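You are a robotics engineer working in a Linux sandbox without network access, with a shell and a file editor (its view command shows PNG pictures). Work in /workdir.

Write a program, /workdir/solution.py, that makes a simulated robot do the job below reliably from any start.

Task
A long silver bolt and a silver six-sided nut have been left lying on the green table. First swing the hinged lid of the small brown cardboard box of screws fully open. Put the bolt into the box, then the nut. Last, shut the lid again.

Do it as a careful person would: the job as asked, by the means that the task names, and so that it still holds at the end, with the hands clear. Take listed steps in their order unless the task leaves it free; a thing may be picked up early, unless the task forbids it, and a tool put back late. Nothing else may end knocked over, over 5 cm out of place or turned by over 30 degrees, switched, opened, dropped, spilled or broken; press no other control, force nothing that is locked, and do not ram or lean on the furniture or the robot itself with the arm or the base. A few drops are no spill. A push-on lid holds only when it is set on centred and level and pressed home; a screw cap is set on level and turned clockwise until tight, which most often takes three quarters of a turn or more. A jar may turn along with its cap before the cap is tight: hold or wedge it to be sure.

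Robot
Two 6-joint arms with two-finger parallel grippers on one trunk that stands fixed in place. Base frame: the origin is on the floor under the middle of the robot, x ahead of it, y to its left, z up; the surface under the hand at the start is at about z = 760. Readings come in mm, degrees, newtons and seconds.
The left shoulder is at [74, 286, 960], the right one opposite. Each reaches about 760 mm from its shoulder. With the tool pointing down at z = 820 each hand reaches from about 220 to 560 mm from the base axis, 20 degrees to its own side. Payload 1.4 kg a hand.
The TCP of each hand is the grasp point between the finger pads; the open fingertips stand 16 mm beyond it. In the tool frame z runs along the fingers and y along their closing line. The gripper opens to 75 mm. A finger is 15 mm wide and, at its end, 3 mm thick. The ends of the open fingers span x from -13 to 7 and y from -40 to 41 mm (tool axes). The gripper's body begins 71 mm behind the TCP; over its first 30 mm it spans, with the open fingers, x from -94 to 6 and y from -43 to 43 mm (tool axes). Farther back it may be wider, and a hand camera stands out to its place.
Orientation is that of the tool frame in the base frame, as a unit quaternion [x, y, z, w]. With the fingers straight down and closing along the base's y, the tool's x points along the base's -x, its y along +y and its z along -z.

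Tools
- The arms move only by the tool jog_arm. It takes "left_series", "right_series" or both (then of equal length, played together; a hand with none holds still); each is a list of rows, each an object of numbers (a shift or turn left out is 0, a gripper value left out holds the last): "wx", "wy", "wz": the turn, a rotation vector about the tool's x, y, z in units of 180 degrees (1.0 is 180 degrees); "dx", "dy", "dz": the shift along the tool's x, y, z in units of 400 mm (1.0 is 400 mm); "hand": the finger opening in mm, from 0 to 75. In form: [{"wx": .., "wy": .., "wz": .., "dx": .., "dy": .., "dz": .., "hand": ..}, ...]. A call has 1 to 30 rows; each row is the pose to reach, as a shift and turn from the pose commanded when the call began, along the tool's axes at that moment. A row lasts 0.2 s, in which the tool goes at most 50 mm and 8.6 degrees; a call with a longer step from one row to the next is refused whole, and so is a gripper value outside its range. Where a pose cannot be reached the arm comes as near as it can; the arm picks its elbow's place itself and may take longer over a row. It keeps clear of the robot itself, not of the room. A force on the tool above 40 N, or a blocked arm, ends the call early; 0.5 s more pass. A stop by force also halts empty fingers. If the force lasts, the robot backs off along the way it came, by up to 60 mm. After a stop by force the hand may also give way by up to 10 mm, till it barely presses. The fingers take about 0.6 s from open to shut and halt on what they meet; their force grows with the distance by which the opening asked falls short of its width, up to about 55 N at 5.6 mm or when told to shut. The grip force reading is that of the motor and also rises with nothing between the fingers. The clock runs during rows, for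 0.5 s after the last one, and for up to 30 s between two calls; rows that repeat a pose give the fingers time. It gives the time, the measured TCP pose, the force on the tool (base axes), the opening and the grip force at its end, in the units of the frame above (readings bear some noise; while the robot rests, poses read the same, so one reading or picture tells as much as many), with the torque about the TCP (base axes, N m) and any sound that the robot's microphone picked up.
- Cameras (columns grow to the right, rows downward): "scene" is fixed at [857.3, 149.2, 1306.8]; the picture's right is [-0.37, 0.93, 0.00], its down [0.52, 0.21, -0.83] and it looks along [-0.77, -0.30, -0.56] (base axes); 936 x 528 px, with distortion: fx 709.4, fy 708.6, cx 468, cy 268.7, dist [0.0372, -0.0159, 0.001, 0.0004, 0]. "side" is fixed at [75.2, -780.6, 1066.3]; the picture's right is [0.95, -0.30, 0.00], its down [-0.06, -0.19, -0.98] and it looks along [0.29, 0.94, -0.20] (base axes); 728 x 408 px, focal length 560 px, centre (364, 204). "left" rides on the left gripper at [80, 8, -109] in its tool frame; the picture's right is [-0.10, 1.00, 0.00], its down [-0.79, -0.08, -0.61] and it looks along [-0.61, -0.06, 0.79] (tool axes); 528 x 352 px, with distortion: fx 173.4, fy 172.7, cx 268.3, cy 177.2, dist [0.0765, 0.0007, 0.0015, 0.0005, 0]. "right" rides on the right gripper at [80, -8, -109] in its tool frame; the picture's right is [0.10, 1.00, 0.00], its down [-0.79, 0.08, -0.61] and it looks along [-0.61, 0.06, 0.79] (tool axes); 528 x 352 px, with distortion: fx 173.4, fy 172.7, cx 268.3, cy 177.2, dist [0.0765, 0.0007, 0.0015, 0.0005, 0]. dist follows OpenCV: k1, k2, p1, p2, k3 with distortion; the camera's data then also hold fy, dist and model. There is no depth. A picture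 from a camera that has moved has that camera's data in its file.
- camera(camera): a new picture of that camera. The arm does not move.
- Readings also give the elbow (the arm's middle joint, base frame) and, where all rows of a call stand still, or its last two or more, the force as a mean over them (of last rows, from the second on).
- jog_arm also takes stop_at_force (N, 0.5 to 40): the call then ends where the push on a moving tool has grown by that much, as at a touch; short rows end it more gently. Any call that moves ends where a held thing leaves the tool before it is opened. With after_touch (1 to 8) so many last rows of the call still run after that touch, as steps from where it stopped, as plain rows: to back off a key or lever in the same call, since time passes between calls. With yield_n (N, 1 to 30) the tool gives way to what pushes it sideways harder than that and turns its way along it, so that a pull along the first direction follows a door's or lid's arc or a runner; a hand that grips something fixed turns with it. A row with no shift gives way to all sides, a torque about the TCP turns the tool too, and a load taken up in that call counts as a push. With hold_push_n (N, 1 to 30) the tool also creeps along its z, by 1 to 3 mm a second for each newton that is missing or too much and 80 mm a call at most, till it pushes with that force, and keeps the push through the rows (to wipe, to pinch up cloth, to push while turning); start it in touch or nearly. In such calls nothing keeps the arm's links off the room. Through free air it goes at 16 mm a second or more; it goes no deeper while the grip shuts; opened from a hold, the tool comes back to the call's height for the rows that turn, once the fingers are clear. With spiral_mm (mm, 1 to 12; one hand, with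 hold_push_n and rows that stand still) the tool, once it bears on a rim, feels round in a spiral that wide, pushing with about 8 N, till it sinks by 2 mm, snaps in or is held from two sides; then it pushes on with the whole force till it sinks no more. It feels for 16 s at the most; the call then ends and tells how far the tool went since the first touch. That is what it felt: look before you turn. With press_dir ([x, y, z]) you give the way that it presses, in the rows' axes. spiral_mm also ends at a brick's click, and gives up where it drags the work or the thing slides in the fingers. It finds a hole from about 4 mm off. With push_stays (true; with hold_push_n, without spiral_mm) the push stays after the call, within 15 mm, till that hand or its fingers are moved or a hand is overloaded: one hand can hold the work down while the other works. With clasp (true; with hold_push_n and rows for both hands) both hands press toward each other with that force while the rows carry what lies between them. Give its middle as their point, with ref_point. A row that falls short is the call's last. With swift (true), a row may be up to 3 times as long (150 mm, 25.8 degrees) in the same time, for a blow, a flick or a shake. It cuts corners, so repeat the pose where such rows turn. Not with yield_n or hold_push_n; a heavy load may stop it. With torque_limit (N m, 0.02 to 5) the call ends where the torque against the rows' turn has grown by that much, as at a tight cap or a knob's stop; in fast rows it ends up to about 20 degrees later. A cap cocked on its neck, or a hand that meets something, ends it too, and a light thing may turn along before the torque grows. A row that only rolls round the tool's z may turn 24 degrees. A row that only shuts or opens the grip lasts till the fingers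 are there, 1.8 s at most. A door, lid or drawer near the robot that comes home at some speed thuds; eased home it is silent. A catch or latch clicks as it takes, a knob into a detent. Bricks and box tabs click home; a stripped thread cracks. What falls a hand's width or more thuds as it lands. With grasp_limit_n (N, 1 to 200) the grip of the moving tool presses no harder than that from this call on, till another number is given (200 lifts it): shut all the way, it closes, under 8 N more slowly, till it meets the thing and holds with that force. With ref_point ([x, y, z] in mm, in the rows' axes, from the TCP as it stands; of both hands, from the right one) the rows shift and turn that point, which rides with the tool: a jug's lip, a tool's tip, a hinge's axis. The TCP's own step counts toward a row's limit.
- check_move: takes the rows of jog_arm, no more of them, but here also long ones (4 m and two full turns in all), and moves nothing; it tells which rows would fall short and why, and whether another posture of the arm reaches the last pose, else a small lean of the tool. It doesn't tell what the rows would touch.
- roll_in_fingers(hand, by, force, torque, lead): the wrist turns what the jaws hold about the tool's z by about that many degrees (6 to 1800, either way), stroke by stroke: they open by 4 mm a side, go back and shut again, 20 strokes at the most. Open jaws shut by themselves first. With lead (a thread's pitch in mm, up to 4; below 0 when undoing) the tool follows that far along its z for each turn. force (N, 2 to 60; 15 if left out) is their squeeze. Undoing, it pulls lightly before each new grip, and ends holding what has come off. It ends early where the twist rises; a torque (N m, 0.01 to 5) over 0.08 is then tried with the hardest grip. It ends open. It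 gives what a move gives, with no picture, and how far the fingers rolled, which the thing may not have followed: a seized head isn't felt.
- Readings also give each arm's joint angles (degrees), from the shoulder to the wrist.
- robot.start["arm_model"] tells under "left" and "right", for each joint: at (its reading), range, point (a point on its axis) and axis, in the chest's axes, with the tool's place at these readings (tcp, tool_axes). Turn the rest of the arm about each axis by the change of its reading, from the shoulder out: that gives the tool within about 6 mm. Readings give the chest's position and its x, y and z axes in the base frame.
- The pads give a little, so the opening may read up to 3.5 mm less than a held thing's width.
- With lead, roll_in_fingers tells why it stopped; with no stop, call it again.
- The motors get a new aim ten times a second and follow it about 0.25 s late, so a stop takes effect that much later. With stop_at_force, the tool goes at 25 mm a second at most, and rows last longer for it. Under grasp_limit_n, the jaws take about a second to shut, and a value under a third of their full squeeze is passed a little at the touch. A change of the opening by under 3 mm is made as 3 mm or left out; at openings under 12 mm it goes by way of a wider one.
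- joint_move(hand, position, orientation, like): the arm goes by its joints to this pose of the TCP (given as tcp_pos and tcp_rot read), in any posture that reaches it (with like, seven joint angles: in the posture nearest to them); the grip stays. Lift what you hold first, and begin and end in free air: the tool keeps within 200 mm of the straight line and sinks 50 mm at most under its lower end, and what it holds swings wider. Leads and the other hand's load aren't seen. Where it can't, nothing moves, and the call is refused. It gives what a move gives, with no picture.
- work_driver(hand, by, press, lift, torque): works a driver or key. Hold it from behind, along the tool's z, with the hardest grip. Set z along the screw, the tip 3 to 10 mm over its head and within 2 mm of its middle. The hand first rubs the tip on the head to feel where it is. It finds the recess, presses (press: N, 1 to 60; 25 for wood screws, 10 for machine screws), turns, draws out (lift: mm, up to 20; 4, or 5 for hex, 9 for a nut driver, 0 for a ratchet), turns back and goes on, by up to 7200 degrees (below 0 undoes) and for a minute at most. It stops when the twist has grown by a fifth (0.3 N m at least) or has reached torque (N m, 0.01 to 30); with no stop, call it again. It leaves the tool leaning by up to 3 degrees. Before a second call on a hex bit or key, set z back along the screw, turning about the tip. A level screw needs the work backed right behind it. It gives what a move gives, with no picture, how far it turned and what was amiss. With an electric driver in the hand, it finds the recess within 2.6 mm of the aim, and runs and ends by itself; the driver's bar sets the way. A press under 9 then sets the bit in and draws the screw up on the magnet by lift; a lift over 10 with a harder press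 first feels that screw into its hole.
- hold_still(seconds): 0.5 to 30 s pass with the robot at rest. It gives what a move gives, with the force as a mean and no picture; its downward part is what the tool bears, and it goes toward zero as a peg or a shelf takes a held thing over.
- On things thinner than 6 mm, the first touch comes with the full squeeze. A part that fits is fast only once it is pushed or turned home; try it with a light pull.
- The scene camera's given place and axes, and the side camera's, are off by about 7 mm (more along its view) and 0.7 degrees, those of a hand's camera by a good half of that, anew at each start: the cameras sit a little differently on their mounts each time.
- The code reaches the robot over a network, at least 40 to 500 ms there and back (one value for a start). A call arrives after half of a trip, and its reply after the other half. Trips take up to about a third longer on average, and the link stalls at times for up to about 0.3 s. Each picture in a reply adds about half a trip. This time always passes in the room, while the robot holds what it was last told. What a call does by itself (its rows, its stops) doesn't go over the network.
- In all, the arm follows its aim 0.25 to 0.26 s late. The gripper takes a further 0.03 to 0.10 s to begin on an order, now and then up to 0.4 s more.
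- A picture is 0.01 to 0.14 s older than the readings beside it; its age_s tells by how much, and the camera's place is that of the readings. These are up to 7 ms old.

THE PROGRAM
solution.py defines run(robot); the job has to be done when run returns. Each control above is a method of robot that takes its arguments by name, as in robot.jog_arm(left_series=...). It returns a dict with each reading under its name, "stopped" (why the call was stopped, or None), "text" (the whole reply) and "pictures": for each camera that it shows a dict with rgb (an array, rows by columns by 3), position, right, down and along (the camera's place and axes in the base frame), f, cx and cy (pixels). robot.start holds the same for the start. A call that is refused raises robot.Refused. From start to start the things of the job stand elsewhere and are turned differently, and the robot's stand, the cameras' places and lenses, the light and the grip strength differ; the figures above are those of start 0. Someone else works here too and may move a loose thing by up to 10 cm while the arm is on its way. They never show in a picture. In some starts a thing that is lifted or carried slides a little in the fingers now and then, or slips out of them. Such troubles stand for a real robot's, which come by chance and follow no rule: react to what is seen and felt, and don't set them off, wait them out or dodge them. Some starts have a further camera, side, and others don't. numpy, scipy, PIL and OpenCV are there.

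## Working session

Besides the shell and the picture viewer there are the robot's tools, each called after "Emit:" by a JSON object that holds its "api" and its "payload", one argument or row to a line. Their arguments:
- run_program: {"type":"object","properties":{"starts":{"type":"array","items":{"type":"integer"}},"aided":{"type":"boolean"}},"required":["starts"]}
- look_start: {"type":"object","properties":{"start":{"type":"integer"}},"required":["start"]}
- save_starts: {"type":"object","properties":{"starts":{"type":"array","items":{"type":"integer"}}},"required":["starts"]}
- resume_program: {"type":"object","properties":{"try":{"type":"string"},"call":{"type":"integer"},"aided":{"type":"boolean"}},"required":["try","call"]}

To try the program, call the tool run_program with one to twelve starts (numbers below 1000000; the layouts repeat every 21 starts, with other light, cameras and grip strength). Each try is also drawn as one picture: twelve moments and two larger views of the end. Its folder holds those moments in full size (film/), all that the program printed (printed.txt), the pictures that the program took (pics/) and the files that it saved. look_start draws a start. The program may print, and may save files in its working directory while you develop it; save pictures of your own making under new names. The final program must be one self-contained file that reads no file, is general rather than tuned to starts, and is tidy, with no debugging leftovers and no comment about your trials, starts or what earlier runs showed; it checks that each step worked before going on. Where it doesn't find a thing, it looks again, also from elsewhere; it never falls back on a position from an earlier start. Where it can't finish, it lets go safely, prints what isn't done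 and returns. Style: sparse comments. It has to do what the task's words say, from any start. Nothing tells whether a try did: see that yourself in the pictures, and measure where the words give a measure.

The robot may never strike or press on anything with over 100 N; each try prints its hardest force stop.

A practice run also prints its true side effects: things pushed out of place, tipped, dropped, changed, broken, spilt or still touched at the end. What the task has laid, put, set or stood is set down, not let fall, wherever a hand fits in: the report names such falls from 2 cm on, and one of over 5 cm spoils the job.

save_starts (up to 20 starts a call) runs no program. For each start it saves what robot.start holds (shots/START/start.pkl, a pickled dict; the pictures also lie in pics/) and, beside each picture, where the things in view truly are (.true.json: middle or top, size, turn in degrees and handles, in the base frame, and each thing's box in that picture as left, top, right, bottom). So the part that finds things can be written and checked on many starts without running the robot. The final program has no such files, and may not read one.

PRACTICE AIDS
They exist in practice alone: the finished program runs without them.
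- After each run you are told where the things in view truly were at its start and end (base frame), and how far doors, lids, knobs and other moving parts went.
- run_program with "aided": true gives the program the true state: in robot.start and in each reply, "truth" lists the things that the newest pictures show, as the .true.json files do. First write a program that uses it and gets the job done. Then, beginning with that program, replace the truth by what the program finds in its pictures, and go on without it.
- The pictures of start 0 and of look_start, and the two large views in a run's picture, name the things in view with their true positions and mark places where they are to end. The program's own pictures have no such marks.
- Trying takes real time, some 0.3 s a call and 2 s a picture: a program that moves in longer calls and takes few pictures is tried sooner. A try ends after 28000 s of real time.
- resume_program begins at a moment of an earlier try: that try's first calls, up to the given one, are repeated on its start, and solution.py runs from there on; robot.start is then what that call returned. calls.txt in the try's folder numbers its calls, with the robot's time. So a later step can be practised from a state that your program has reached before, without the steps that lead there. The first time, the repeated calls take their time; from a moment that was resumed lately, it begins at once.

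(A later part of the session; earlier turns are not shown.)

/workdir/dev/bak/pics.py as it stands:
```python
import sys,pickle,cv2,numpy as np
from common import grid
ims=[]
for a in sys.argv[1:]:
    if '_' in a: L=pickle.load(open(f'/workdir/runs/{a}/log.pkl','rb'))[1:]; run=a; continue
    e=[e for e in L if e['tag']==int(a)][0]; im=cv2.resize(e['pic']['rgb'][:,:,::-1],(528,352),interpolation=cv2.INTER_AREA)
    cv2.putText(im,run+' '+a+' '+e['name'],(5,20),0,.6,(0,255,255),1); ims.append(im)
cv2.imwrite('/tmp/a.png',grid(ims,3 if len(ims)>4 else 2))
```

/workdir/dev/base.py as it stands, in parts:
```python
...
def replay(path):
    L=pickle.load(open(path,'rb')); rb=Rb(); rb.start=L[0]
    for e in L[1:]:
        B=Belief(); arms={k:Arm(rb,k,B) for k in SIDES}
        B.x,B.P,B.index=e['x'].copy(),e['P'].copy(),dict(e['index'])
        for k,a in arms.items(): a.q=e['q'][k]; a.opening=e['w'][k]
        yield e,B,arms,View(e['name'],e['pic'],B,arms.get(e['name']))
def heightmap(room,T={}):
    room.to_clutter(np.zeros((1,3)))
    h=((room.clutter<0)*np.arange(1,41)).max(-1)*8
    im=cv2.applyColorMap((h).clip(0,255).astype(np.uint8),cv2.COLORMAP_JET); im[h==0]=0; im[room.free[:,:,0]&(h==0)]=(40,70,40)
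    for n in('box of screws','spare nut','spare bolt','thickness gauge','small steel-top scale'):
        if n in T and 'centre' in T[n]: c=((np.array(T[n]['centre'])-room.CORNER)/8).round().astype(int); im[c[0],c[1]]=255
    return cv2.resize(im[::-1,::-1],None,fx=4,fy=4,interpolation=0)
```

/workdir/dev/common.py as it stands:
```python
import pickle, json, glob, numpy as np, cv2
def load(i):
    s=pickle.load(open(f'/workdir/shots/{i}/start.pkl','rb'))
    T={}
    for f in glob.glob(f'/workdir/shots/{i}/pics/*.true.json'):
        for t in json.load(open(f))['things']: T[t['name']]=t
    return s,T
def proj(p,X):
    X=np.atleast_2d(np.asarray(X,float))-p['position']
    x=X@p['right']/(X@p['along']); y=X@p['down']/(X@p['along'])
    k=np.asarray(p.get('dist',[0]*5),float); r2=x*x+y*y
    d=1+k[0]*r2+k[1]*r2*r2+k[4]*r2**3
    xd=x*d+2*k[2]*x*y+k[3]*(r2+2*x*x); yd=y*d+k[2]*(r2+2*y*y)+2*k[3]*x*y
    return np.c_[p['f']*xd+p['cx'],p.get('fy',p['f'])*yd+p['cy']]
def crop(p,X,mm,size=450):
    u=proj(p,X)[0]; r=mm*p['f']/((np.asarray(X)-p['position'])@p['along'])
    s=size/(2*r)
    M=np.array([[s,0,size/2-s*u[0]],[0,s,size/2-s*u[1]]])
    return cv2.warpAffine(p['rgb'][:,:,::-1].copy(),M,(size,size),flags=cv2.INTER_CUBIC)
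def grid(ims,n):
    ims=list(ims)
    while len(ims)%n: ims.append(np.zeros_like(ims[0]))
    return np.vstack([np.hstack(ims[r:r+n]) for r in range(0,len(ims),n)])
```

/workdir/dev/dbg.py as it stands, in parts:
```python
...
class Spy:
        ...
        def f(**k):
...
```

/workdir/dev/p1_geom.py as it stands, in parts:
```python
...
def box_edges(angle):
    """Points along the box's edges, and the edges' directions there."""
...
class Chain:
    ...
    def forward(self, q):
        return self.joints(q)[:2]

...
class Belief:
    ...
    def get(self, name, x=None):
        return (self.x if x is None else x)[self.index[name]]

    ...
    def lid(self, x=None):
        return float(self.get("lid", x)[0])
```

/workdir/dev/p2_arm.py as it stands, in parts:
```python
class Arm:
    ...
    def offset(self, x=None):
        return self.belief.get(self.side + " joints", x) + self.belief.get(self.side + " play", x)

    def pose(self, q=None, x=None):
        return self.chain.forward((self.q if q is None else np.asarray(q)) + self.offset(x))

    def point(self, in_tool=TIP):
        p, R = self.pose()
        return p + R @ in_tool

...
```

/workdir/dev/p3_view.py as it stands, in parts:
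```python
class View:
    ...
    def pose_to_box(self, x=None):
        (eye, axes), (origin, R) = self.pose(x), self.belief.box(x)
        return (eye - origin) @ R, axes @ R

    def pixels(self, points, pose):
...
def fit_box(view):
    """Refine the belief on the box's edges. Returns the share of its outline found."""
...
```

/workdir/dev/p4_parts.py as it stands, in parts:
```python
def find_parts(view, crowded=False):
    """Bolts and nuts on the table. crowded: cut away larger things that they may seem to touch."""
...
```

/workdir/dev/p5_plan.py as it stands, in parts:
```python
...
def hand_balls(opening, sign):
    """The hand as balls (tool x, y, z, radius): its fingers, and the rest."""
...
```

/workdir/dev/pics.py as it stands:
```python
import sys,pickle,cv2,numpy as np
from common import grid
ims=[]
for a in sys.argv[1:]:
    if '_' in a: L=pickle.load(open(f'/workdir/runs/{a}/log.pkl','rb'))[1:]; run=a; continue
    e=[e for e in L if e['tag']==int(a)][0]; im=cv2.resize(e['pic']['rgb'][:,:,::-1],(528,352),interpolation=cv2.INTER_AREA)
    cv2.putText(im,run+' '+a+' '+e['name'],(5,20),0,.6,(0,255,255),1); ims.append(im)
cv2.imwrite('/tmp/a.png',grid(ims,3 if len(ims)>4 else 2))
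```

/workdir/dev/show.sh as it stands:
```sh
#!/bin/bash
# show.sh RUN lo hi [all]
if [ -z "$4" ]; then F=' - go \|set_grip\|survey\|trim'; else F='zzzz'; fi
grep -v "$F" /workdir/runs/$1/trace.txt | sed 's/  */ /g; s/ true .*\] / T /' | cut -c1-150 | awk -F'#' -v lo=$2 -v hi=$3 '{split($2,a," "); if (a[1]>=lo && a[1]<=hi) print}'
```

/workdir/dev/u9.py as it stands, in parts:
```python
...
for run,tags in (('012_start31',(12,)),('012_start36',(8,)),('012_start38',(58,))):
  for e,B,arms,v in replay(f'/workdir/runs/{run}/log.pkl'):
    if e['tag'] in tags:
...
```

```bash
cd /workdir/dev; ./show.sh 016_start138 126 170 | grep -v 'travel.*True\|plan_op' | cut -c1-130 | head -40; ./show.sh 016_start138 33 60 all | grep ' go \|set_grip' | cut -c1-100;  grep -n 'look' /workdir/runs/016_start138/trace.txt | tail -3 | cut -c1-100
```

```text
218.6 #127 - look left scene = [left,scene] box [382.2 -44. 0.9] lid 115.7 T 115.8 
218.6 #127 > set_down bolt Move(1.0 left yaw -89 pitch 0 roll 0 end [383.5 -27.2 769. ]) [-1.6 1.2 0. ]
230.0 #134 < set_down = True 
230.0 #134 < carry_to_box = 18.00 
231.3 #136 - look left = [left] box [381.9 -44.3 0.7] lid 116.1 T 115.9 
231.3 #136 - find_in_box left = {'bolt': 5.0} score [0.8500000238418579, 0.699999988079071] 
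231.3 #136 - peer bolt = True 
237.2 #140 - look scene right left = [scene,right,left] box [382.8 -43.4 0.9] lid 114.7 T 115.9 (4.4s)
237.2 #140 - take_stock [scene,right,left] = None nut[ 345.2 -194.2] yaw 30 w2.5 
237.2 #140 - grasp_for_box nut = Move(2.2 right yaw 30 pitch 0 roll 0 end [ 345.2 -194.2 760. ]) 
237.2 #140 > pick nut .
237.2 #140 - grasp_for_box nut = Move(2.2 right yaw 30 pitch 0 roll 0 end [ 345.2 -194.2 760. ]) 
247.3 #143 - look right scene = [right,scene] box [382.6 -43.3 0.9] lid 114.7 T 115.9 
247.3 #143 - find_near right nut[ 345.2 -194.2] yaw 30 w2.5 = nut[ 346.2 -193.4] yaw -29 w1.0 
249.9 #145 - find_near right nut[ 346.2 -193.4] yaw -29 w1.0 = None 
251.3 #147 - find_near right nut[ 346.2 -193.4] yaw -29 w1.0 = None 
256.4 #150 > let_go 
258.9 #152 < let_go = None 
258.9 #152 < pick = None 
261.5 #156 - look scene right left = [scene,right,left] box [384.2 -43.6 0.8] lid 114.6 T 115.9 (4.3s)
261.5 #156 - take_stock [scene,right,left] = None 
268.8 #158 - take_stock [left] = None 
271.2 #160 - take_stock [left] = None 
276.1 #163 - take_stock [right] = None 
278.6 #165 - take_stock [right] = None 
281.5 #166 > let_go 
281.5 #166 < let_go = None 
281.5 #166 END worst screw 17.0 [('bolt', [377.0, -37.0, 770.0], 94.0, 60), ('nut', [262.0, -250.0, 764.0], 64.0, 0)]
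 64.3 #34 - go [ 453.3 -126.9 786.2] . [ 4.5 0. 16. ] = None err [-0. 0. 0.8] w 34.3 
 65.7 #36 - go [ 456.2 -131.1 768.2] . [ 4.5 0. 16. ] = None err [-0.6 1. -0.5] w 34.3 
 67.3 #38 - go [ 457.6 -131. 757.2] . [ 4.5 0. 16. ] = None err [-0.9 0.4 4. ] w 34.3 
 68.8 #39 - set_grip 0 = None w 0.0 
 70.7 #40 - go [ 454. -131.4 792.2] . [ 4.5 0. 16. ] = None err [ 0.6 -0.6 -1.1] w 0.0 
 72.2 #41 - set_grip 10.00 = None w 9.9 
 73.2 #42 - go [ 454. -129.5 820. ] . = None err [-0.8 -1. -2.9] w 9.9 
 98.1 #52 - go [ 451.7 -112.5 786.2] . [ 1.5 0. 16. ] = None err [ 1.2 -1. 0.6] w 34.1 
 99.4 #54 - go [ 457.9 -111.7 768.2] . [ 1.5 0. 16. ] = None err [-0.5 -0.3 -1.2] w 34.1 
101.0 #56 - go [ 460.2 -111.6 757.2] . [ 1.5 0. 16. ] = None err [0.7 1.7 6.8] w 34.1 
102.9 #57 - set_grip 0 = None w 0.0 
104.3 #58 - go [ 451.7 -112.7 792.2] . [ 1.5 0. 16. ] = None err [-0.1 -0.8 -1.6] w 0.0 
105.8 #59 - set_grip 10.00 = None w 9.9 
106.9 #60 - go [ 451.6 -113.5 820. ] . = None err [0.9 1.3 0.6] w 9.9 
183:237.2 #140   - look scene right left = [scene,right,left] box [382.8 -43.4   0.9] lid 114.7 true
190:247.3 #143   - look right scene = [right,scene] box [382.6 -43.3   0.9] lid 114.7 true [380.0, -
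207:261.5 #156   - look scene right left = [scene,right,left] box [384.2 -43.6   0.8] lid 114.6 true
```

```bash
cd /workdir/dev; python pics.py 016_start138 145 147 154 155 156 158 160 163 165
```

```text
(no output)
```

View /tmp/a.png

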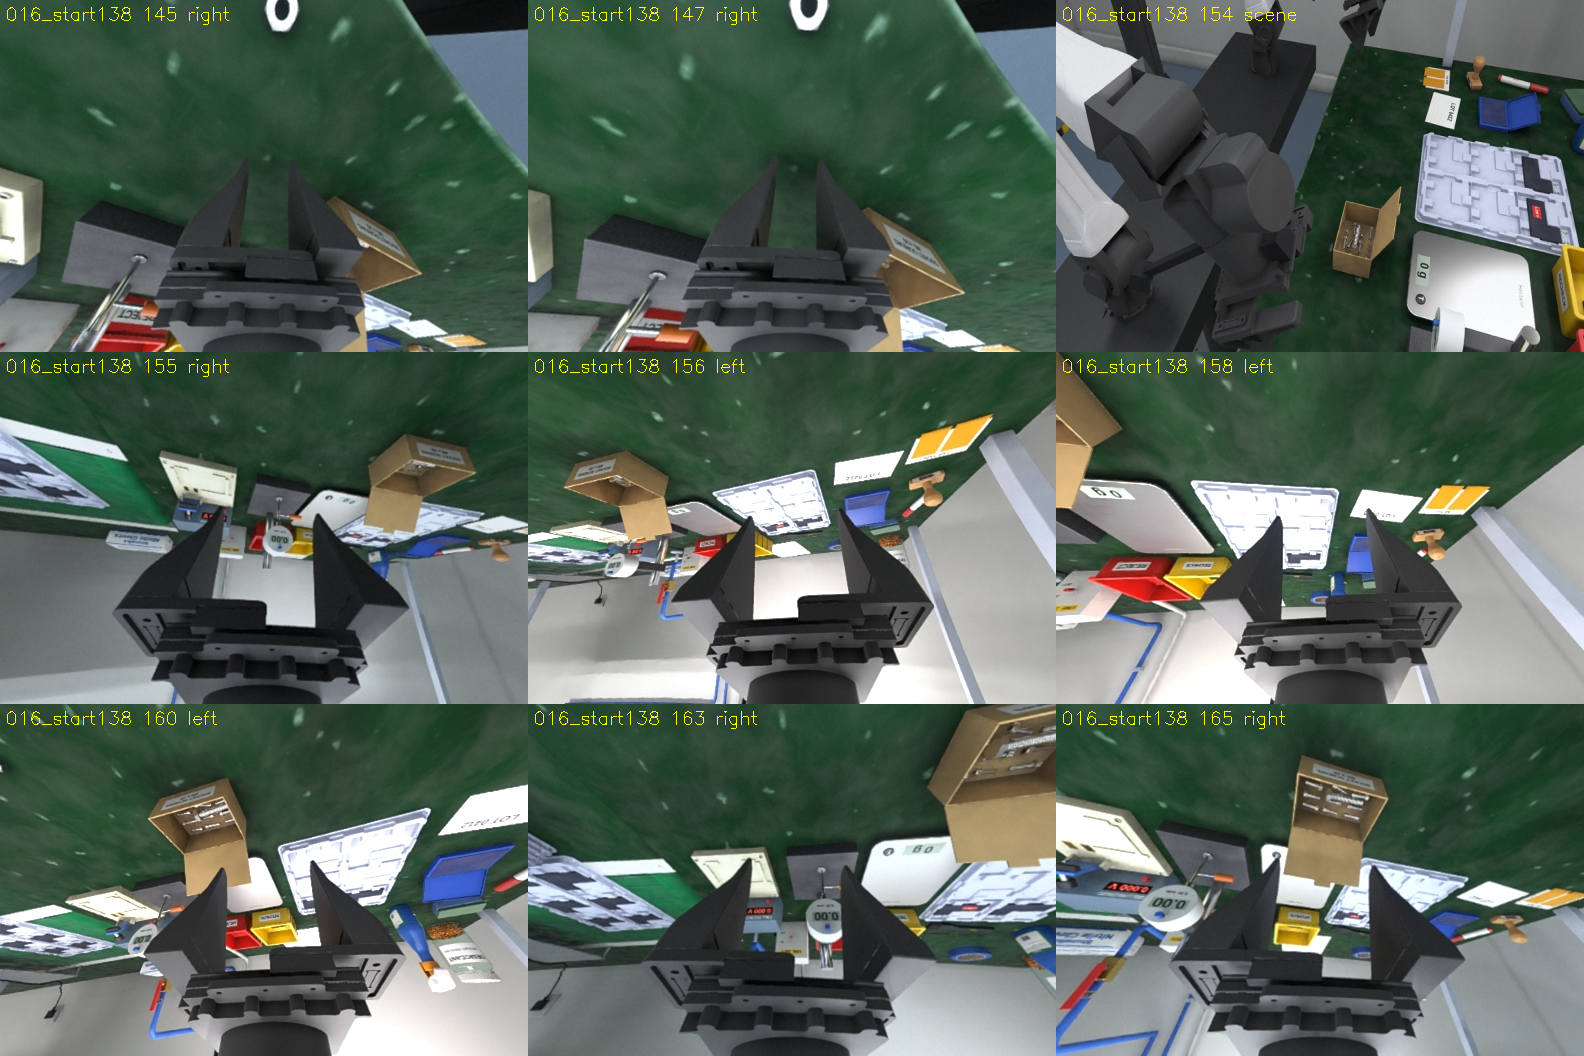

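```bash
cd /workdir/dev; f() { ./show.sh $1 $2 $3 all | grep 'STOP\|set_grip 0\|< pick\|> pick\|grasp_for_shift\|find_near.*None\|> put_aside\|False\|find_in\|> l[io][fw]\|trim' | awk '!seen[$0]++' | cut -c1-135; }; f 016_start117 0 300 | head -50; echo; f 016_start137 40 300 | head -60
```

```text
 5.6 #5 - grasp_for_shift bolt = None 
 15.0 #7 - grasp_for_shift bolt = Move(18.4 left yaw 24 pitch 30 roll -21 end [441.5 110.5 763. ]) 
 15.0 #7 > pick bolt .
 19.0 #11 - grasp_for_shift bolt = Move(11.6 left yaw 28 pitch 30 roll -21 end [435.4 106.2 763. ]) 
 45.0 #25 < pick = None 
 47.4 #26 trim [-0.3, -0.16, -0.0, 1.06, -0.23, 0.06]
 47.4 #29 - grasp_for_shift nut = Move(7.2 right yaw 99 pitch 30 roll -7 end [ 448.5 -121.5 762.2]) 
 47.4 #29 > pick nut .
 75.8 #44 - set_grip 0 = None w 0.0 
 80.5 #47 < pick = None 
 86.0 #51 - grasp_for_shift nut = Move(11.7 right yaw 79 pitch 15 roll -8 end [ 455.5 -113.9 762.1]) 
 86.0 #51 > pick nut .
108.8 #62 - set_grip 0 = None w 15.6 
110.7 #63 < pick = Move(11.7 right yaw 77 pitch 15 roll -8 end [ 455.5 -113.9 762.1]) 
110.7 #63 > put_aside nut Move(11.7 right yaw 77 pitch 15 roll -8 end [ 455.5 -113.9 762.1])
112.1 #64 STOPPED stopped in row 1 (right hand): the held thing left the tool; the commanded pose is now the measured one
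112.1 #64 - travel right [ 18.7 12.2 123.9 34.4 79.5 -40.9] 0 = False 
119.6 #70 - grasp_for_shift nut = Move(8.5 left yaw -69 pitch 30 roll 7 end [ 452.9 -121.6 762.2]) 
119.6 #70 > pick nut .
133.0 #71 trim [0.31, -1.52, 1.65, -0.82, 0.58, -0.13]
140.4 #80 - find_near left nut[ 453. -119.1] yaw -6 w1.0 = None 
143.7 #82 - set_grip 0 = None w 15.1 
145.9 #83 STOPPED stopped in row 6 (left hand): the held thing left the tool; the commanded pose is now the measured one
148.8 #85 < pick = None 
153.9 #89 > lift_lid 
168.2 #91 trim [-0.24, -0.53, -1.0, 0.38, 0.41, -0.29]
197.8 #111 trim [-0.19, 0.7, -1.15, 0.85, 0.25, -0.42]
197.8 #114 > pick bolt .
219.0 #127 - set_grip 0 = None w 8.2 
220.9 #128 < pick = Move(19.4 left yaw 28 pitch 30 roll -21 end [441.9 114.5 763. ]) 
244.1 #142 - find_in_box left = {'bolt': 2.0} score [0.8100000023841858, 0.6299999952316284] 
250.3 #146 - grasp_for_shift nut = None 
250.3 #146 > lower_lid 
263.1 #147 trim [0.12, -0.81, 2.17, -1.01, 0.18, 0.13]
284.7 #159 - grasp_for_shift nut = Move(6.5 right yaw -88 pitch 0 roll 8 end [ 450.4 -120.9 761.1]) 
284.7 #159 > pick nut .
299.2 #160 trim [-0.42, 0.86, -0.44, -0.15, 0.11, -0.45]
311.4 #173 - set_grip 0 = None w 17.8 
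313.3 #174 < pick = Move(6.5 right yaw -92 pitch 0 roll 8 end [ 450.4 -120.9 761.1]) 
313.3 #174 > put_aside nut Move(6.5 right yaw -92 pitch 0 roll 8 end [ 450.4 -120.9 761.1])
333.8 #185 > lift_lid 
347.5 #187 trim [-0.27, -0.41, 0.22, -0.91, 0.9, -0.29]
376.5 #206 trim [0.28, 1.53, -1.72, 1.05, 0.8, -0.17]
376.5 #209 > pick nut .
386.7 #210 trim [0.1, -0.35, 0.36, -1.19, 0.65, -0.02]
400.2 #224 - set_grip 0 = None w 15.1 
402.2 #225 < pick = Move(3.0 right yaw 28 pitch 0 roll 0 end [ 340. -221. 760.]) 
406.7 #226 trim [0.36, -0.0, 0.81, 0.32, 0.67, 0.14]
418.4 #235 trim [0.22, 0.76, -1.72, 1.19, -0.0, -0.02]
418.4 #236 - find_in_box right = {'bolt': 13.0, 'nut': -35.0} score [0.800000011920929, 0.8299999833106995] 

 66.2 #40 - set_grip 0 = None w 8.4 
 68.0 #41 < pick = Move(3.3 left yaw 44 pitch 15 roll 0 end [482.9 224. 761. ]) 
 87.5 #53 - find_in_box left = {'bolt': 14.0} score [0.8899999856948853, 0.7400000095367432] 
 92.1 #57 > pick nut .
116.3 #70 - set_grip 0 = None w 0.0 
120.9 #73 < pick = None 
147.3 #85 trim [-0.07, -0.41, 0.47, -0.82, -0.03, -0.24]
147.3 #86 > pick nut .
157.7 #90 trim [-0.14, 0.9, -0.65, 2.45, 0.1, 0.13]
157.7 #92 - find_near right nut[ 556. -106.] yaw 28 w1.0 = None 
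157.7 #92 < pick = None 
161.9 #96 > lift_lid 
202.4 #121 trim [0.09, -0.01, 0.59, -0.84, 0.06, -0.13]
210.7 #125 trim [-0.17, 0.48, -0.72, 1.11, 0.27, -0.42]
212.6 #126 trim [0.19, 0.85, -0.03, -0.38, 0.16, 0.23]
212.6 #127 > pick nut .
217.6 #128 trim [-0.06, 1.49, -1.71, -0.07, -0.08, 0.04]
224.0 #136 - find_near right nut[ 556.4 -103. ] yaw -28 w1.0 = None 
224.0 #136 < pick = None 
227.9 #137 trim [0.05, -0.33, 1.93, -0.64, -0.14, 0.16]
235.7 #141 trim [0.14, -0.32, -0.83, 0.35, 0.9, -0.01]
242.1 #145 trim [-0.02, -0.44, 0.83, -0.23, -0.46, 0.01]
246.2 #147 trim [-0.74, -0.09, 0.03, 0.03, -0.9, -0.35]
248.1 #148 trim [0.24, -1.03, -1.52, -0.42, 0.28, 0.08]
248.1 #149 > pick nut .
256.9 #155 - find_near right nut[ 554.8 -100.4] yaw -29 w1.0 = None 
256.9 #155 < pick = None 
261.9 #156 trim [0.55, -0.06, 1.24, -0.49, 0.65, 1.25]
269.5 #160 trim [-0.19, 0.18, -0.85, 0.15, 0.26, -0.23]
271.9 #162 trim [-0.27, -0.37, 1.42, -0.88, -0.09, -0.18]
280.4 #166 trim [-0.39, 0.02, -0.47, 1.02, 0.09, -0.13]
282.4 #167 trim [0.89, -0.49, -0.64, -0.82, 1.05, -0.02]
282.4 #168 > pick nut .
290.5 #172 trim [-0.62, 0.28, -2.96, 0.34, -0.02, -0.22]
296.2 #175 trim [-0.18, -0.69, 1.56, 0.64, 0.01, 0.25]
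306.3 #187 < pick = None 
309.8 #188 trim [-0.57, 1.07, -2.26, 1.82, 0.37, -0.38]
323.9 #196 trim [-0.27, -0.05, -1.1, 0.5, 0.82, 0.23]
328.1 #198 trim [-0.64, 0.32, -0.68, 1.21, -0.3, -0.24]
329.9 #199 trim [0.17, 0.05, 0.96, -1.15, 0.49, 0.21]
329.9 #200 > pick nut .
338.2 #201 trim [-0.23, -0.97, 2.43, -1.73, 0.04, -0.13]
341.2 #204 trim [-0.3, -0.08, -1.28, 1.7, -0.02, -0.17]
353.0 #218 - set_grip 0 = None w 15.4 
354.5 #219 < pick = Move(6.6 right yaw 92 pitch 30 roll -7 end [ 564.3 -100.9 762.2]) 
357.0 #220 STOPPED stopped in row 6 (right hand): the held thing left the tool; the commanded pose is now the measured one
357.0 #220 - travel right [ 33.2 58.7 48.5 58.7 64.1 -52.6] 0 = False 
357.0 #222 > put_aside nut Move(6.6 right yaw 92 pitch 30 roll -7 end [ 564.3 -100.9 762.2])
364.0 #228 > pick nut .
384.9 #239 STOPPED stopped in row 1 (right hand): the force on the tool passed its limit at 40 N (the readings are from after the stop)
384.9 #239 - set_grip 0 = stopped in row 1 (right hand): the force on the tool passed its limit at 40 N (the readings are from after th
386.4 #240 < pick = Move(5.0 right yaw 106 pitch 15 roll -15 end [ 521.9 -117.6 763.2]) 
402.0 #252 trim [0.24, -0.5, 0.37, -1.01, 0.19, -0.09]
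402.0 #253 - find_in_box right = {'bolt': 19.0} score [0.9300000071525574, 0.5899999737739563] 
402.0 #253 - peer nut = False 
406.8 #254 trim [0.16, 0.33, -1.56, 2.6, 0.97, -0.25]
406.8 #257 > lower_lid 
437.7 #269 trim [-0.01, -2.22, 1.31, 0.1, 0.37, 0.47]
```

```bash
cd /workdir/dev; ./show.sh 016_start137 57 100 all | grep -v 'survey\|grasp_for' | cut -c1-140;  python pics.py 016_start137 59 60 67 69 91 92 135 136 155
```

```text
 92.1 #57 - look scene right left = [scene,right,left] box [475.6 7.7 0.7] lid 114.9 T 116.2 (5.2s)
 92.1 #57 - take_stock [scene,right,left] = None nut[ 549.2 -103.2] yaw -28 w1.4 
 92.1 #57 > pick nut .
105.9 #58 - travel right [ 18.1 42.4 82.9 43.1 94.8 107.3] 34.00 = True 
105.9 #60 - look right scene = [right,scene] box [477.5 9.8 1.2] lid 115.0 T 116.2 
105.9 #60 - find_near right nut[ 549.2 -103.2] yaw -28 w1.4 = nut[547.9 -98.6] yaw -29 w1.0 
109.5 #62 - go [541. -98.8 786.2] . [ 1.5 0. 16. ] = None err [ 1.3 -0.6 -0.5] w 34.1 
109.5 #63 - find_near right nut[547.9 -98.6] yaw -29 w1.0 = nut[550.8 -98.2] yaw -29 w1.0 
113.5 #67 - go [549.1 -98.2 768.2] . [ 1.5 0. 16. ] = None err [-1.6 -0.2 -0.4] w 34.1 
113.5 #68 - find_near right nut[550.8 -98.2] yaw -29 w1.0 = nut[552.8 -99.5] yaw -29 cut w0.3 
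114.9 #69 - go [550.8 -98.2 757.2] . [ 1.5 0. 16. ] = None err [1.9 2. 5.3] w 34.1 
116.3 #70 - set_grip 0 = None w 0.0 
118.2 #71 - go [542.2 -98.4 792.2] . [ 1.5 0. 16. ] = None err [-4.5 -2. -5. ] w 0.0 
118.2 #71 > let_go 
119.6 #72 - set_grip 10.00 = None w 9.9 
120.9 #73 - go [ 537.8 -100.4 820. ] . = None err [ 0.3 0.7 -0.6] w 9.9 
120.9 #73 < let_go = None 
120.9 #73 < pick = None 
126.4 #74 - travel right [ -7.7 -20.5 126.1 48.1 82.6 -14.2] 75.00 = True 
126.4 #77 - look scene right left = [scene,right,left] box [477.6 9.7 1.1] lid 115.0 T 116.2 (5.4s)
126.4 #77 - take_stock [scene,right,left] = None nut[ 557.5 -102.8] yaw 1 w0.4 
134.6 #78 - travel left [ 6.5 10.2 99.7 52.9 94. 15.2] 75.00 = True 
134.6 #79 - take_stock [left] = None nut[ 557.5 -102.8] yaw 1 w0.4 
136.9 #80 - travel left [40.2 20.1 86.9 57.1 97.2 28.7] 75.00 = True 
136.9 #81 - take_stock [left] = None nut[ 557.5 -102.8] yaw 1 w0.4 
141.1 #82 - travel left [ 23.5 36.8 61.4 70.9 77.3 -56.3] 75.00 = True 
141.1 #83 - take_stock [left] = None nut[ 557.5 -102.8] yaw 1 w0.4 
145.2 #84 - travel left [ -5.2 -22.2 127.5 42.9 81.8 -13.7] 75.00 = True 
147.3 #85 trim [-0.07, -0.41, 0.47, -0.82, -0.03, -0.24]
147.3 #85 - travel right [ 3.9 12.2 98.4 59.1 94.5 15.8] 75.00 = True 
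147.3 #86 - take_stock [right] = None nut[559.9 -99.8] yaw -28 w0.9 
147.3 #86 > pick nut .
154.5 #87 - travel right [20.6 70.9 26.3 71.9 87.9 -9.3] 34.00 = True 
154.5 #89 - look right scene = [right,scene] box [475.4 7.7 0.6] lid 117.9 T 116.2 
154.5 #89 - find_near right nut[559.9 -99.8] yaw -28 w0.9 = nut[ 556. -106.] yaw 28 w1.0 
157.7 #90 trim [-0.14, 0.9, -0.65, 2.45, 0.1, 0.13]
157.7 #90 - travel right [19.9 69.4 34.8 69.6 88. -6.8] 34.00 = True 
157.7 #92 - look right scene = [right,scene] box [475.6 7.7 0.7] lid 115.0 T 116.2 
157.7 #92 - find_near right nut[ 556. -106.] yaw 28 w1.0 = None 
157.7 #92 < pick = None 
161.9 #93 - travel right [ -8. -17.8 126.2 50.4 81.6 -14.9] 75.00 = True 
161.9 #96 - look scene right left = [scene,right,left] box [475.9 8.8 1.7] lid 107.9 T 109.0 (5.0s)
161.9 #96 - take_stock [scene,right,left] = None 
161.9 #96 > lift_lid 
161.9 #96 - plan_opening . . 107.92 = Move(-0.1 left yaw -88 pitch 0 roll 55 end [539.7 10.7 869.8]) 
172.5 #97 - travel left [ 49.6 33.7 90.8 10.4 129.3 -54.7] 75.00 = True 
172.5 #99 - look left scene = [left,scene] box [475.9 9. 1.9] lid 107.7 T 109.0 Traceback (most recent call last):
  File "/workdir/dev/pics.py", line 6, in <module>
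    e=[e for e in L if e['tag']==int(a)][0]; im=cv2.resize(e['pic']['rgb'][:,:,::-1],(528,352),interpolation=cv2.INTER_AREA)
      ~~~~~~~~~~~~~~~~~~~~~~~~~~~~~~~~~~^^^
IndexError: list index out of range
```

```bash
cd /workdir/dev; python pics.py 016_start137 59 60 63 68 88 91 92 135 154
```

```text
(no output)
```

View /tmp/a.png

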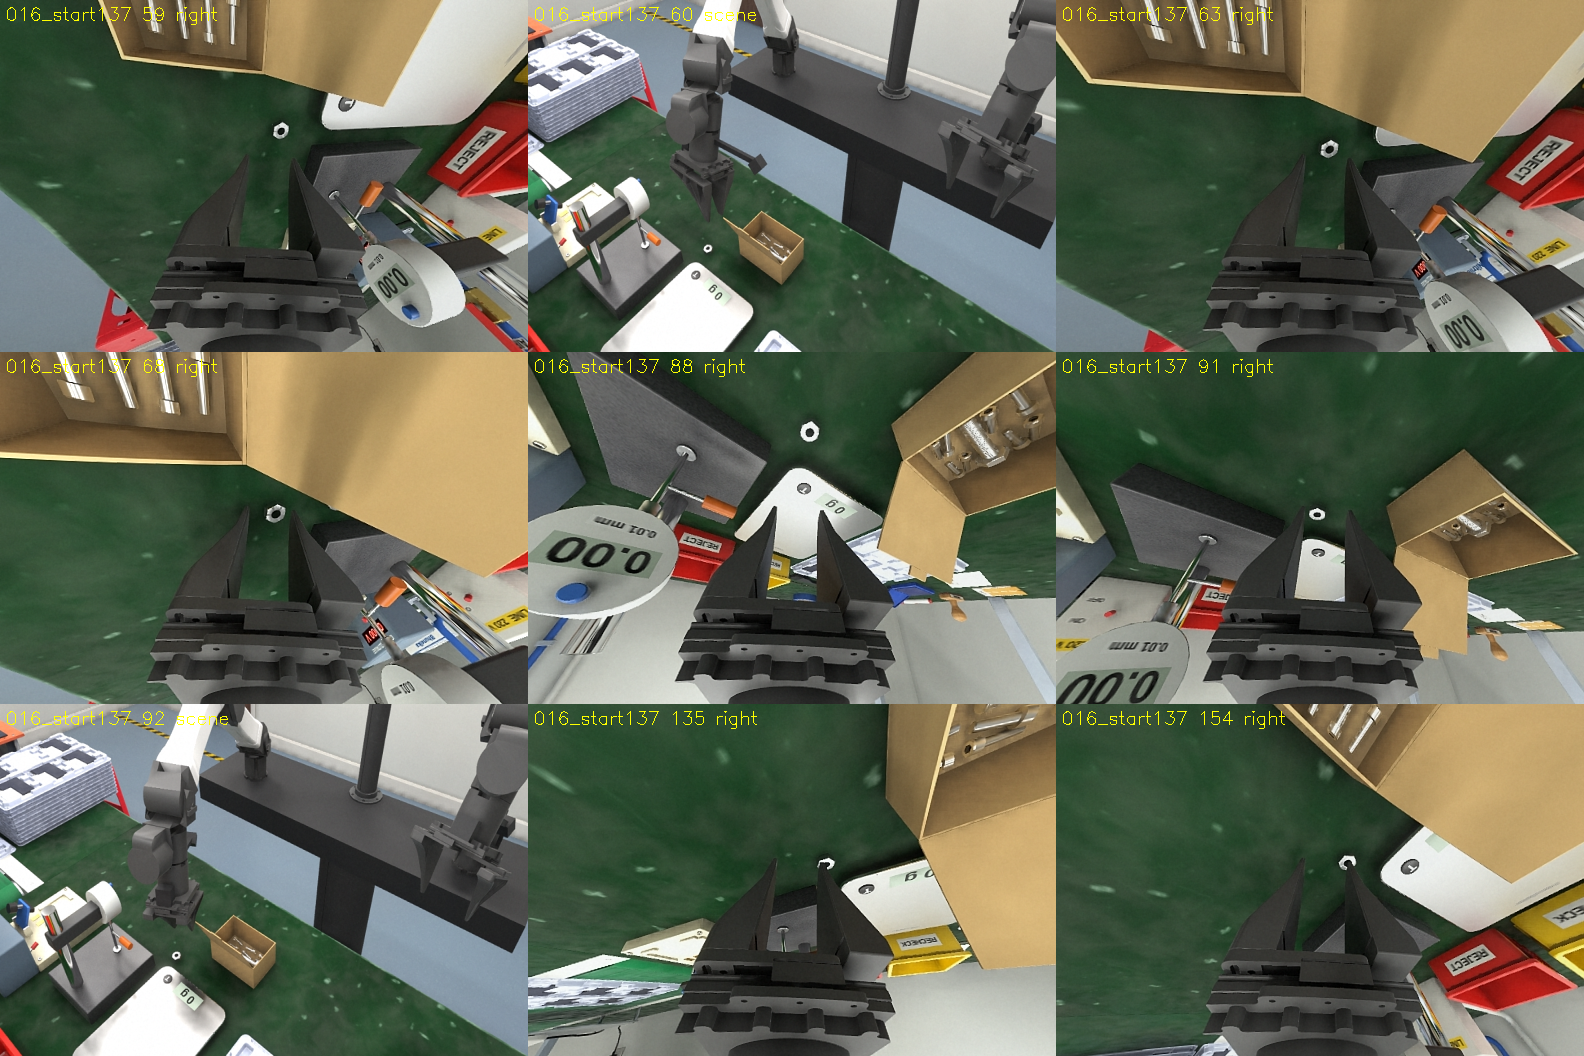

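```bash
cd /workdir/dev; cat > /tmp/w2.py <<'E'
import sys; sys.path.insert(0,'/workdir/dev')
from base import *
run=sys.argv[1]; tags=[int(a) for a in sys.argv[2:]]
for e,B,arms,v in replay(f'/workdir/runs/{run}/log.pkl'):
    if e['tag'] in tags and v.arm:
        a=v.arm; R=a.pose()[1]
        print(e['tag'],v.name,'q',a.q,'off',a.offset(),'tip',a.point(),'z',R[:,2]*100,'true nut',e['truth']['spare nut']['centre'],'box',B.get('box'))
E
python /tmp/w2.py 016_start137 59 63 68 76 86 88 91 95 129 132 135 151 154; ./show.sh 016_start137 86 90 | grep grasp_for | cut -c1-120;  ./show.sh 016_start137 127 136 | grep -v 'look\|trim' | cut -c1-120; ./show.sh 016_start137 149 155 | grep -v 'look\|trim' | cut -c1-120
```

```text
59 right q [ 18.2  42.4  82.8  43.1  95.  107.4] off [ 1.2 -1.1  0.6 -3.1 -0.5 -0.8] tip [ 532.1 -103.1  821.5] z [ 27.4   1.3 -96.2] true nut [553.0, -113.0, 764.0] box [475.6   7.7   0.7]
63 right q [ 18.5  47.9  80.8  38.2  96.  107.6] off [ 1.1 -1.2  1.8 -2.9 -0.9 -0.1] tip [542.4 -99.3 785.5] z [ 27.9   0.5 -96. ] true nut [553.0, -113.0, 764.0] box [477.6   9.9   1.2]
68 right q [ 18.3  51.3  78.8  37.6  95.7 107.8] off [ 1.1 -1.2  1.7 -3.  -0.9 -0.2] tip [547.5 -98.4 767.8] z [ 26.7   0.5 -96.4] true nut [553.0, -113.0, 764.0] box [477.6   9.9   1.2]
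76 right q [ -7.6 -21.  126.2  47.8  82.6 -14.2] off [ 1.2 -1.2  1.4 -3.5 -0.8 -0.5] tip [ 323.3 -315.   953.8] z [ 51.2   8.5 -85.5] true nut [562.0, -114.0, 764.0] box [477.6   9.9   1.2]
86 right q [ 4.  12.6 97.9 60.2 94.5 16. ] off [ 1.2 -1.4  1.5 -3.9 -0.7 -0.9] tip [ 395.9 -269.6  929. ] z [ 23.2  -4.6 -97.2] true nut [562.0, -114.0, 764.0] box [477.6   9.7   1.1]
88 right q [20.1 73.9 21.2 74.1 88.1 -9.8] off [ 1.2 -1.4  1.5 -3.8 -0.7 -0.8] tip [ 564.9 -103.   817. ] z [ 21.6  13.3 -96.7] true nut [562.0, -114.0, 764.0] box [477.6   9.7   1.1]
91 right q [20.  68.5 35.5 67.1 88.  -6.9] off [ 1.5 -3.8  1.5 -5.4  0.2  0.5] tip [ 563.1 -101.6  823.5] z [ 25.5  13.4 -95.8] true nut [562.0, -114.0, 764.0] box [475.4   7.7   0.6]
95 right q [ -7.5 -15.7 122.9  53.7  82.4 -15.5] off [ 1.4 -3.1  2.2 -4.4 -0.1  0. ] tip [ 312.8 -314.5  947.3] z [ 42.2   8.9 -90.2] true nut [562.0, -114.0, 764.0] box [475.6   7.7   0.7]
129 right q [18.9 59.3 50.  60.9 99.3 59. ] off [ 1.5 -3.1  2.4 -4.2 -0.1 -0.1] tip [ 557.3 -105.6  827.5] z [ 29.   -6.3 -95.5] true nut [562.0, -114.0, 764.0] box [475.7   9.    1.9]
132 right q [17.5 71.1 30.1 70.1 95.7 47.1] off [ 1.5 -3.1  2.4 -4.2 -0.1 -0.1] tip [ 572.5 -107.8  814.1] z [ 25.2  -1.7 -96.8] true nut [562.0, -114.0, 764.0] box [475.7   8.9   1.9]
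135 right q [17.3 57.4 55.2 53.8 94.6 45.1] off [ 1.7 -3.3  2.4 -4.6  0.3 -0.4] tip [ 563.6 -109.7  825.7] z [ 33.8   2.5 -94.1] true nut [562.0, -114.0, 764.0] box [475.5   8.8   1.8]
151 right q [14.9 68.7 34.4 77.3 87.8 76.6] off [ 1.6 -3.2  2.6 -4.3  0.1 -0.1] tip [ 546.1 -103.1  820.8] z [  6.7   5.7 -99.6] true nut [562.0, -114.0, 764.0] box [475.3   8.9   1.9]
154 right q [15.2 61.9 47.5 64.5 86.8 75.3] off [ 1.4 -2.8  2.6 -5.2  0.5  0.2] tip [559.5 -96.3 820.2] z [ 17.6  10.2 -97.9] true nut [562.0, -114.0, 764.0] box [475.5   9.1   2. ]
147.3 #86 - grasp_for_box nut = Move(5.9 right yaw 32 pitch 15 roll 0 end [559.9 -99.8 761. ]) 
147.3 #86 - grasp_for_box nut = Move(5.9 right yaw 32 pitch 15 roll 0 end [559.9 -99.8 761. ]) 
154.5 #89 - grasp_for_box nut = Move(3.1 right yaw 28 pitch 15 roll 0 end [ 556. -106. 761.]) 
212.6 #127 - take_stock [right] = None nut[564.4 -98.8] yaw 19 w0.6 
212.6 #127 - grasp_for_box nut = Move(4.0 right yaw -41 pitch 15 roll 8 end [564.4 -98.8 762.1]) 
212.6 #127 > pick nut .
212.6 #127 - grasp_for_box nut = Move(4.0 right yaw -41 pitch 15 roll 8 end [564.4 -98.8 762.1]) 
217.6 #128 - travel right [18.7 60.8 48.3 61.2 99.1 58.8] 34.00 = True 
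217.6 #130 - find_near right nut[564.4 -98.8] yaw 19 w0.6 = nut[ 581.4 -101.1] yaw -30 w1.0 
217.6 #130 - grasp_for_box nut = Move(4.1 right yaw -30 pitch 15 roll 8 end [ 581.4 -101.1 762.1]) 
221.0 #131 - travel right [17.2 68.1 34.4 66.3 95.8 46.6] 34.00 = True 
221.0 #133 - find_near right nut[ 581.4 -101.1] yaw -30 w1.0 = nut[ 556.4 -103. ] yaw -28 w1.0 
221.0 #133 - grasp_for_box nut = Move(3.9 right yaw -28 pitch 15 roll 8 end [ 556.4 -103. 762.1]) 
224.0 #134 - travel right [17.5 58.8 53. 58.2 94.9 46.2] 34.00 = True 
224.0 #136 - find_near right nut[ 556.4 -103. ] yaw -28 w1.0 = None 
224.0 #136 < pick = None 
248.1 #149 - take_stock [right] = None nut[565.4 -97.5] yaw -29 w0.9 
248.1 #149 - grasp_for_box nut = Move(6.7 right yaw -59 pitch 0 roll 8 end [565.4 -97.5 761.1]) 
248.1 #149 > pick nut .
248.1 #149 - grasp_for_box nut = Move(6.7 right yaw -59 pitch 0 roll 8 end [565.4 -97.5 761.1]) 
253.9 #150 - travel right [14.7 67.9 36.1 73.2 87.8 75.7] 34.00 = True 
253.9 #152 - find_near right nut[565.4 -97.5] yaw -29 w0.9 = nut[ 554.8 -100.4] yaw -29 w1.0 
253.9 #152 - grasp_for_box nut = Move(6.7 right yaw -59 pitch 0 roll 8 end [ 554.8 -100.4 761.1]) 
256.9 #153 - travel right [15. 62.3 45.6 69.7 87.5 75.6] 34.00 = True 
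256.9 #155 - find_near right nut[ 554.8 -100.4] yaw -29 w1.0 = None 
256.9 #155 < pick = None 
```

```bash
cd /workdir/dev; cat > /tmp/w3.py <<'E'
import sys; sys.path.insert(0,'/workdir/dev')
from base import *
run=sys.argv[1]; tags=[int(a) for a in sys.argv[2:]]
C=pickle.load(open(f'/workdir/runs/{run}/calls.pkl','rb'))
for e,B,arms,v in replay(f'/workdir/runs/{run}/log.pkl'):
    if e['tag'] in tags and v.arm:
        a=v.arm; p,R=a.chain.forward(a.q)
        print(e['tag'],v.name,'fk eye',p+R@a.eye,'given',v.given[0],'belief',v.pose()[0],'age',e['pic'].get('age_s'))
        ok=fit_box(v); print('   fit',ok,'eye',v.pose()[0],'along',v.pose()[1][2]*100,'given along',v.given[1][2]*100,'off',a.offset(),[ (s.part.name,s.centre[:2]) for s in find_parts(v)])
for i in tags[:2]:
    n,k,r=C[i-2]; print(n,[(x,len(y)) for x,y in k.items() if 'series' in x],{a:b for a,b in r.items() if 'right' in a})
E
python /tmp/w3.py 016_start137 88 91 129 132 135
```

```text
88 right fk eye [ 471.9 -177.5  918.6] given [ 470.3 -177.   916.8] belief [ 479.5 -165.   915.8] age 0.096
   fit 0.7094017094017094 eye [ 487.5 -159.1  932.4] along [ 69.3  47.7 -54. ] given along [ 61.2  42.5 -66.7] off [ 1.4 -3.9  1.2 -6.3 -0.4 -0.1] [('nut', array([ 557.1, -104.3]))]
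91 right fk eye [ 459.3 -176.3  906.2] given [ 457.3 -176.5  910. ] belief [ 471.1 -158.8  918.9] age 0.109
   fit 0.0 eye [ 471.1 -158.8  918.9] along [ 68.8  42.7 -58.6] given along [ 61.6  39.4 -68.2] off [ 1.5 -3.8  1.5 -5.4  0.2  0.5] [('nut', array([625.3, -76.1]))]
129 right fk eye [459.6 -66.2 913.4] given [457.7 -65.8 914.5] belief [461.6 -55.7 923.5] age 0.081
   fit 0.0 eye [461.6 -55.7 923.5] along [ 70.6 -38.9 -59.2] given along [ 65.1 -42.5 -62.9] off [ 1.5 -3.1  2.4 -4.2 -0.1 -0.1] [('nut', array([ 581.4, -101.1]))]
132 right fk eye [469.  -87.6 905.1] given [467.  -88.  904.5] belief [473.6 -76.  914.4] age 0.11
   fit 0.8 eye [474.6 -74.5 916.2] along [ 75.5 -25.1 -60.5] given along [ 67.9 -29.4 -67.3] off [ 1.7 -3.4  2.3 -4.8  0.5 -0.5] [('nut', array([ 556.2, -103.1]))]
135 right fk eye [451.1 -96.9 907.7] given [448.8 -97.2 910.8] belief [454.7 -85.2 917.5] age 0.086
   fit 0.0 eye [454.7 -85.2 917.5] along [ 80.3 -20.4 -56.1] given along [ 74.6 -24.2 -62.1] off [ 1.7 -3.3  2.4 -4.6  0.3 -0.4] []
jog_arm [('right_series', 17)] {'right_tcp_pos': [553.9, -120.7, 826.6], 'right_tcp_rot': [-0.259, 0.961, 0.026, 0.092], 'right_contact_force': [-4.3, -1.5, -1.2], 'right_ft_torque': [-0.02, -0.04, -0.09], 'right_grip_width': 34.5, 'right_grip_force': 0.0, 'right_joint angles': [20.1, 73.9, 0.0, 21.2, 74.1, 88.1, -9.8], 'right_elbow': [317.0, -205.7, 1033.0], "right joints allow a turn about the tool's z of": [130.0, -110.0]}
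jog_arm [('right_series', 2)] {'right_tcp_pos': [541.0, -124.2, 811.0], 'right_tcp_rot': [-0.234, 0.969, 0.026, 0.075], 'right_contact_force': [3.1, 0.8, -0.2], 'right_ft_torque': [0.03, -0.02, 0.06], 'right_grip_width': 34.5, 'right_grip_force': 0.1, 'right_joint angles': [20.0, 68.5, 0.0, 35.5, 67.1, 88.0, -6.9], 'right_elbow': [310.1, -209.0, 1057.1], "right joints allow a turn about the tool's z of": [130.0, -110.0]}
```

```bash
cd /workdir/dev; cat > /tmp/w4.py <<'E'
import sys; sys.path.insert(0,'/workdir/dev')
from base import *
run=sys.argv[1]; tags=[int(a) for a in sys.argv[2:]]
ims=[]
for e,B,arms,v in replay(f'/workdir/runs/{run}/log.pkl'):
    if e['tag'] in tags:
        im=np.ascontiguousarray(e['pic']['rgb'][:,:,::-1])
        pts,_=box_edges(B.lid())
        for u in v.pixels(pts,v.pose_to_box()): cv2.circle(im,tuple(int(x) for x in u),1,(255,0,255),-1)
        if not v.arm:
            for a in arms.values():
                p,R=a.pose(); f,r=hand_balls(a.opening,a.sign)
                for u in v.pixels(p+np.r_[f[::7,:3],r[:8,:3]]@R.T,v.pose()): cv2.circle(im,tuple(int(x) for x in u),1,(0,255,255),-1)
            c=v.pixels(arms['right'].point(),v.pose()).astype(int); y0=np.clip(c[1]-230,0,528-352); x0=np.clip(c[0]-264,0,936-528); im=np.ascontiguousarray(im[y0:y0+352,x0:x0+528])
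        cv2.putText(im,str(e['tag']),(5,20),0,.6,(0,255,255),1); ims.append(im)
cv2.imwrite('/tmp/a.png',grid(ims,3 if len(ims)>4 else 2))
E
python /tmp/w4.py 016_start137 88 89 91 92
```

```text
(no output)
```

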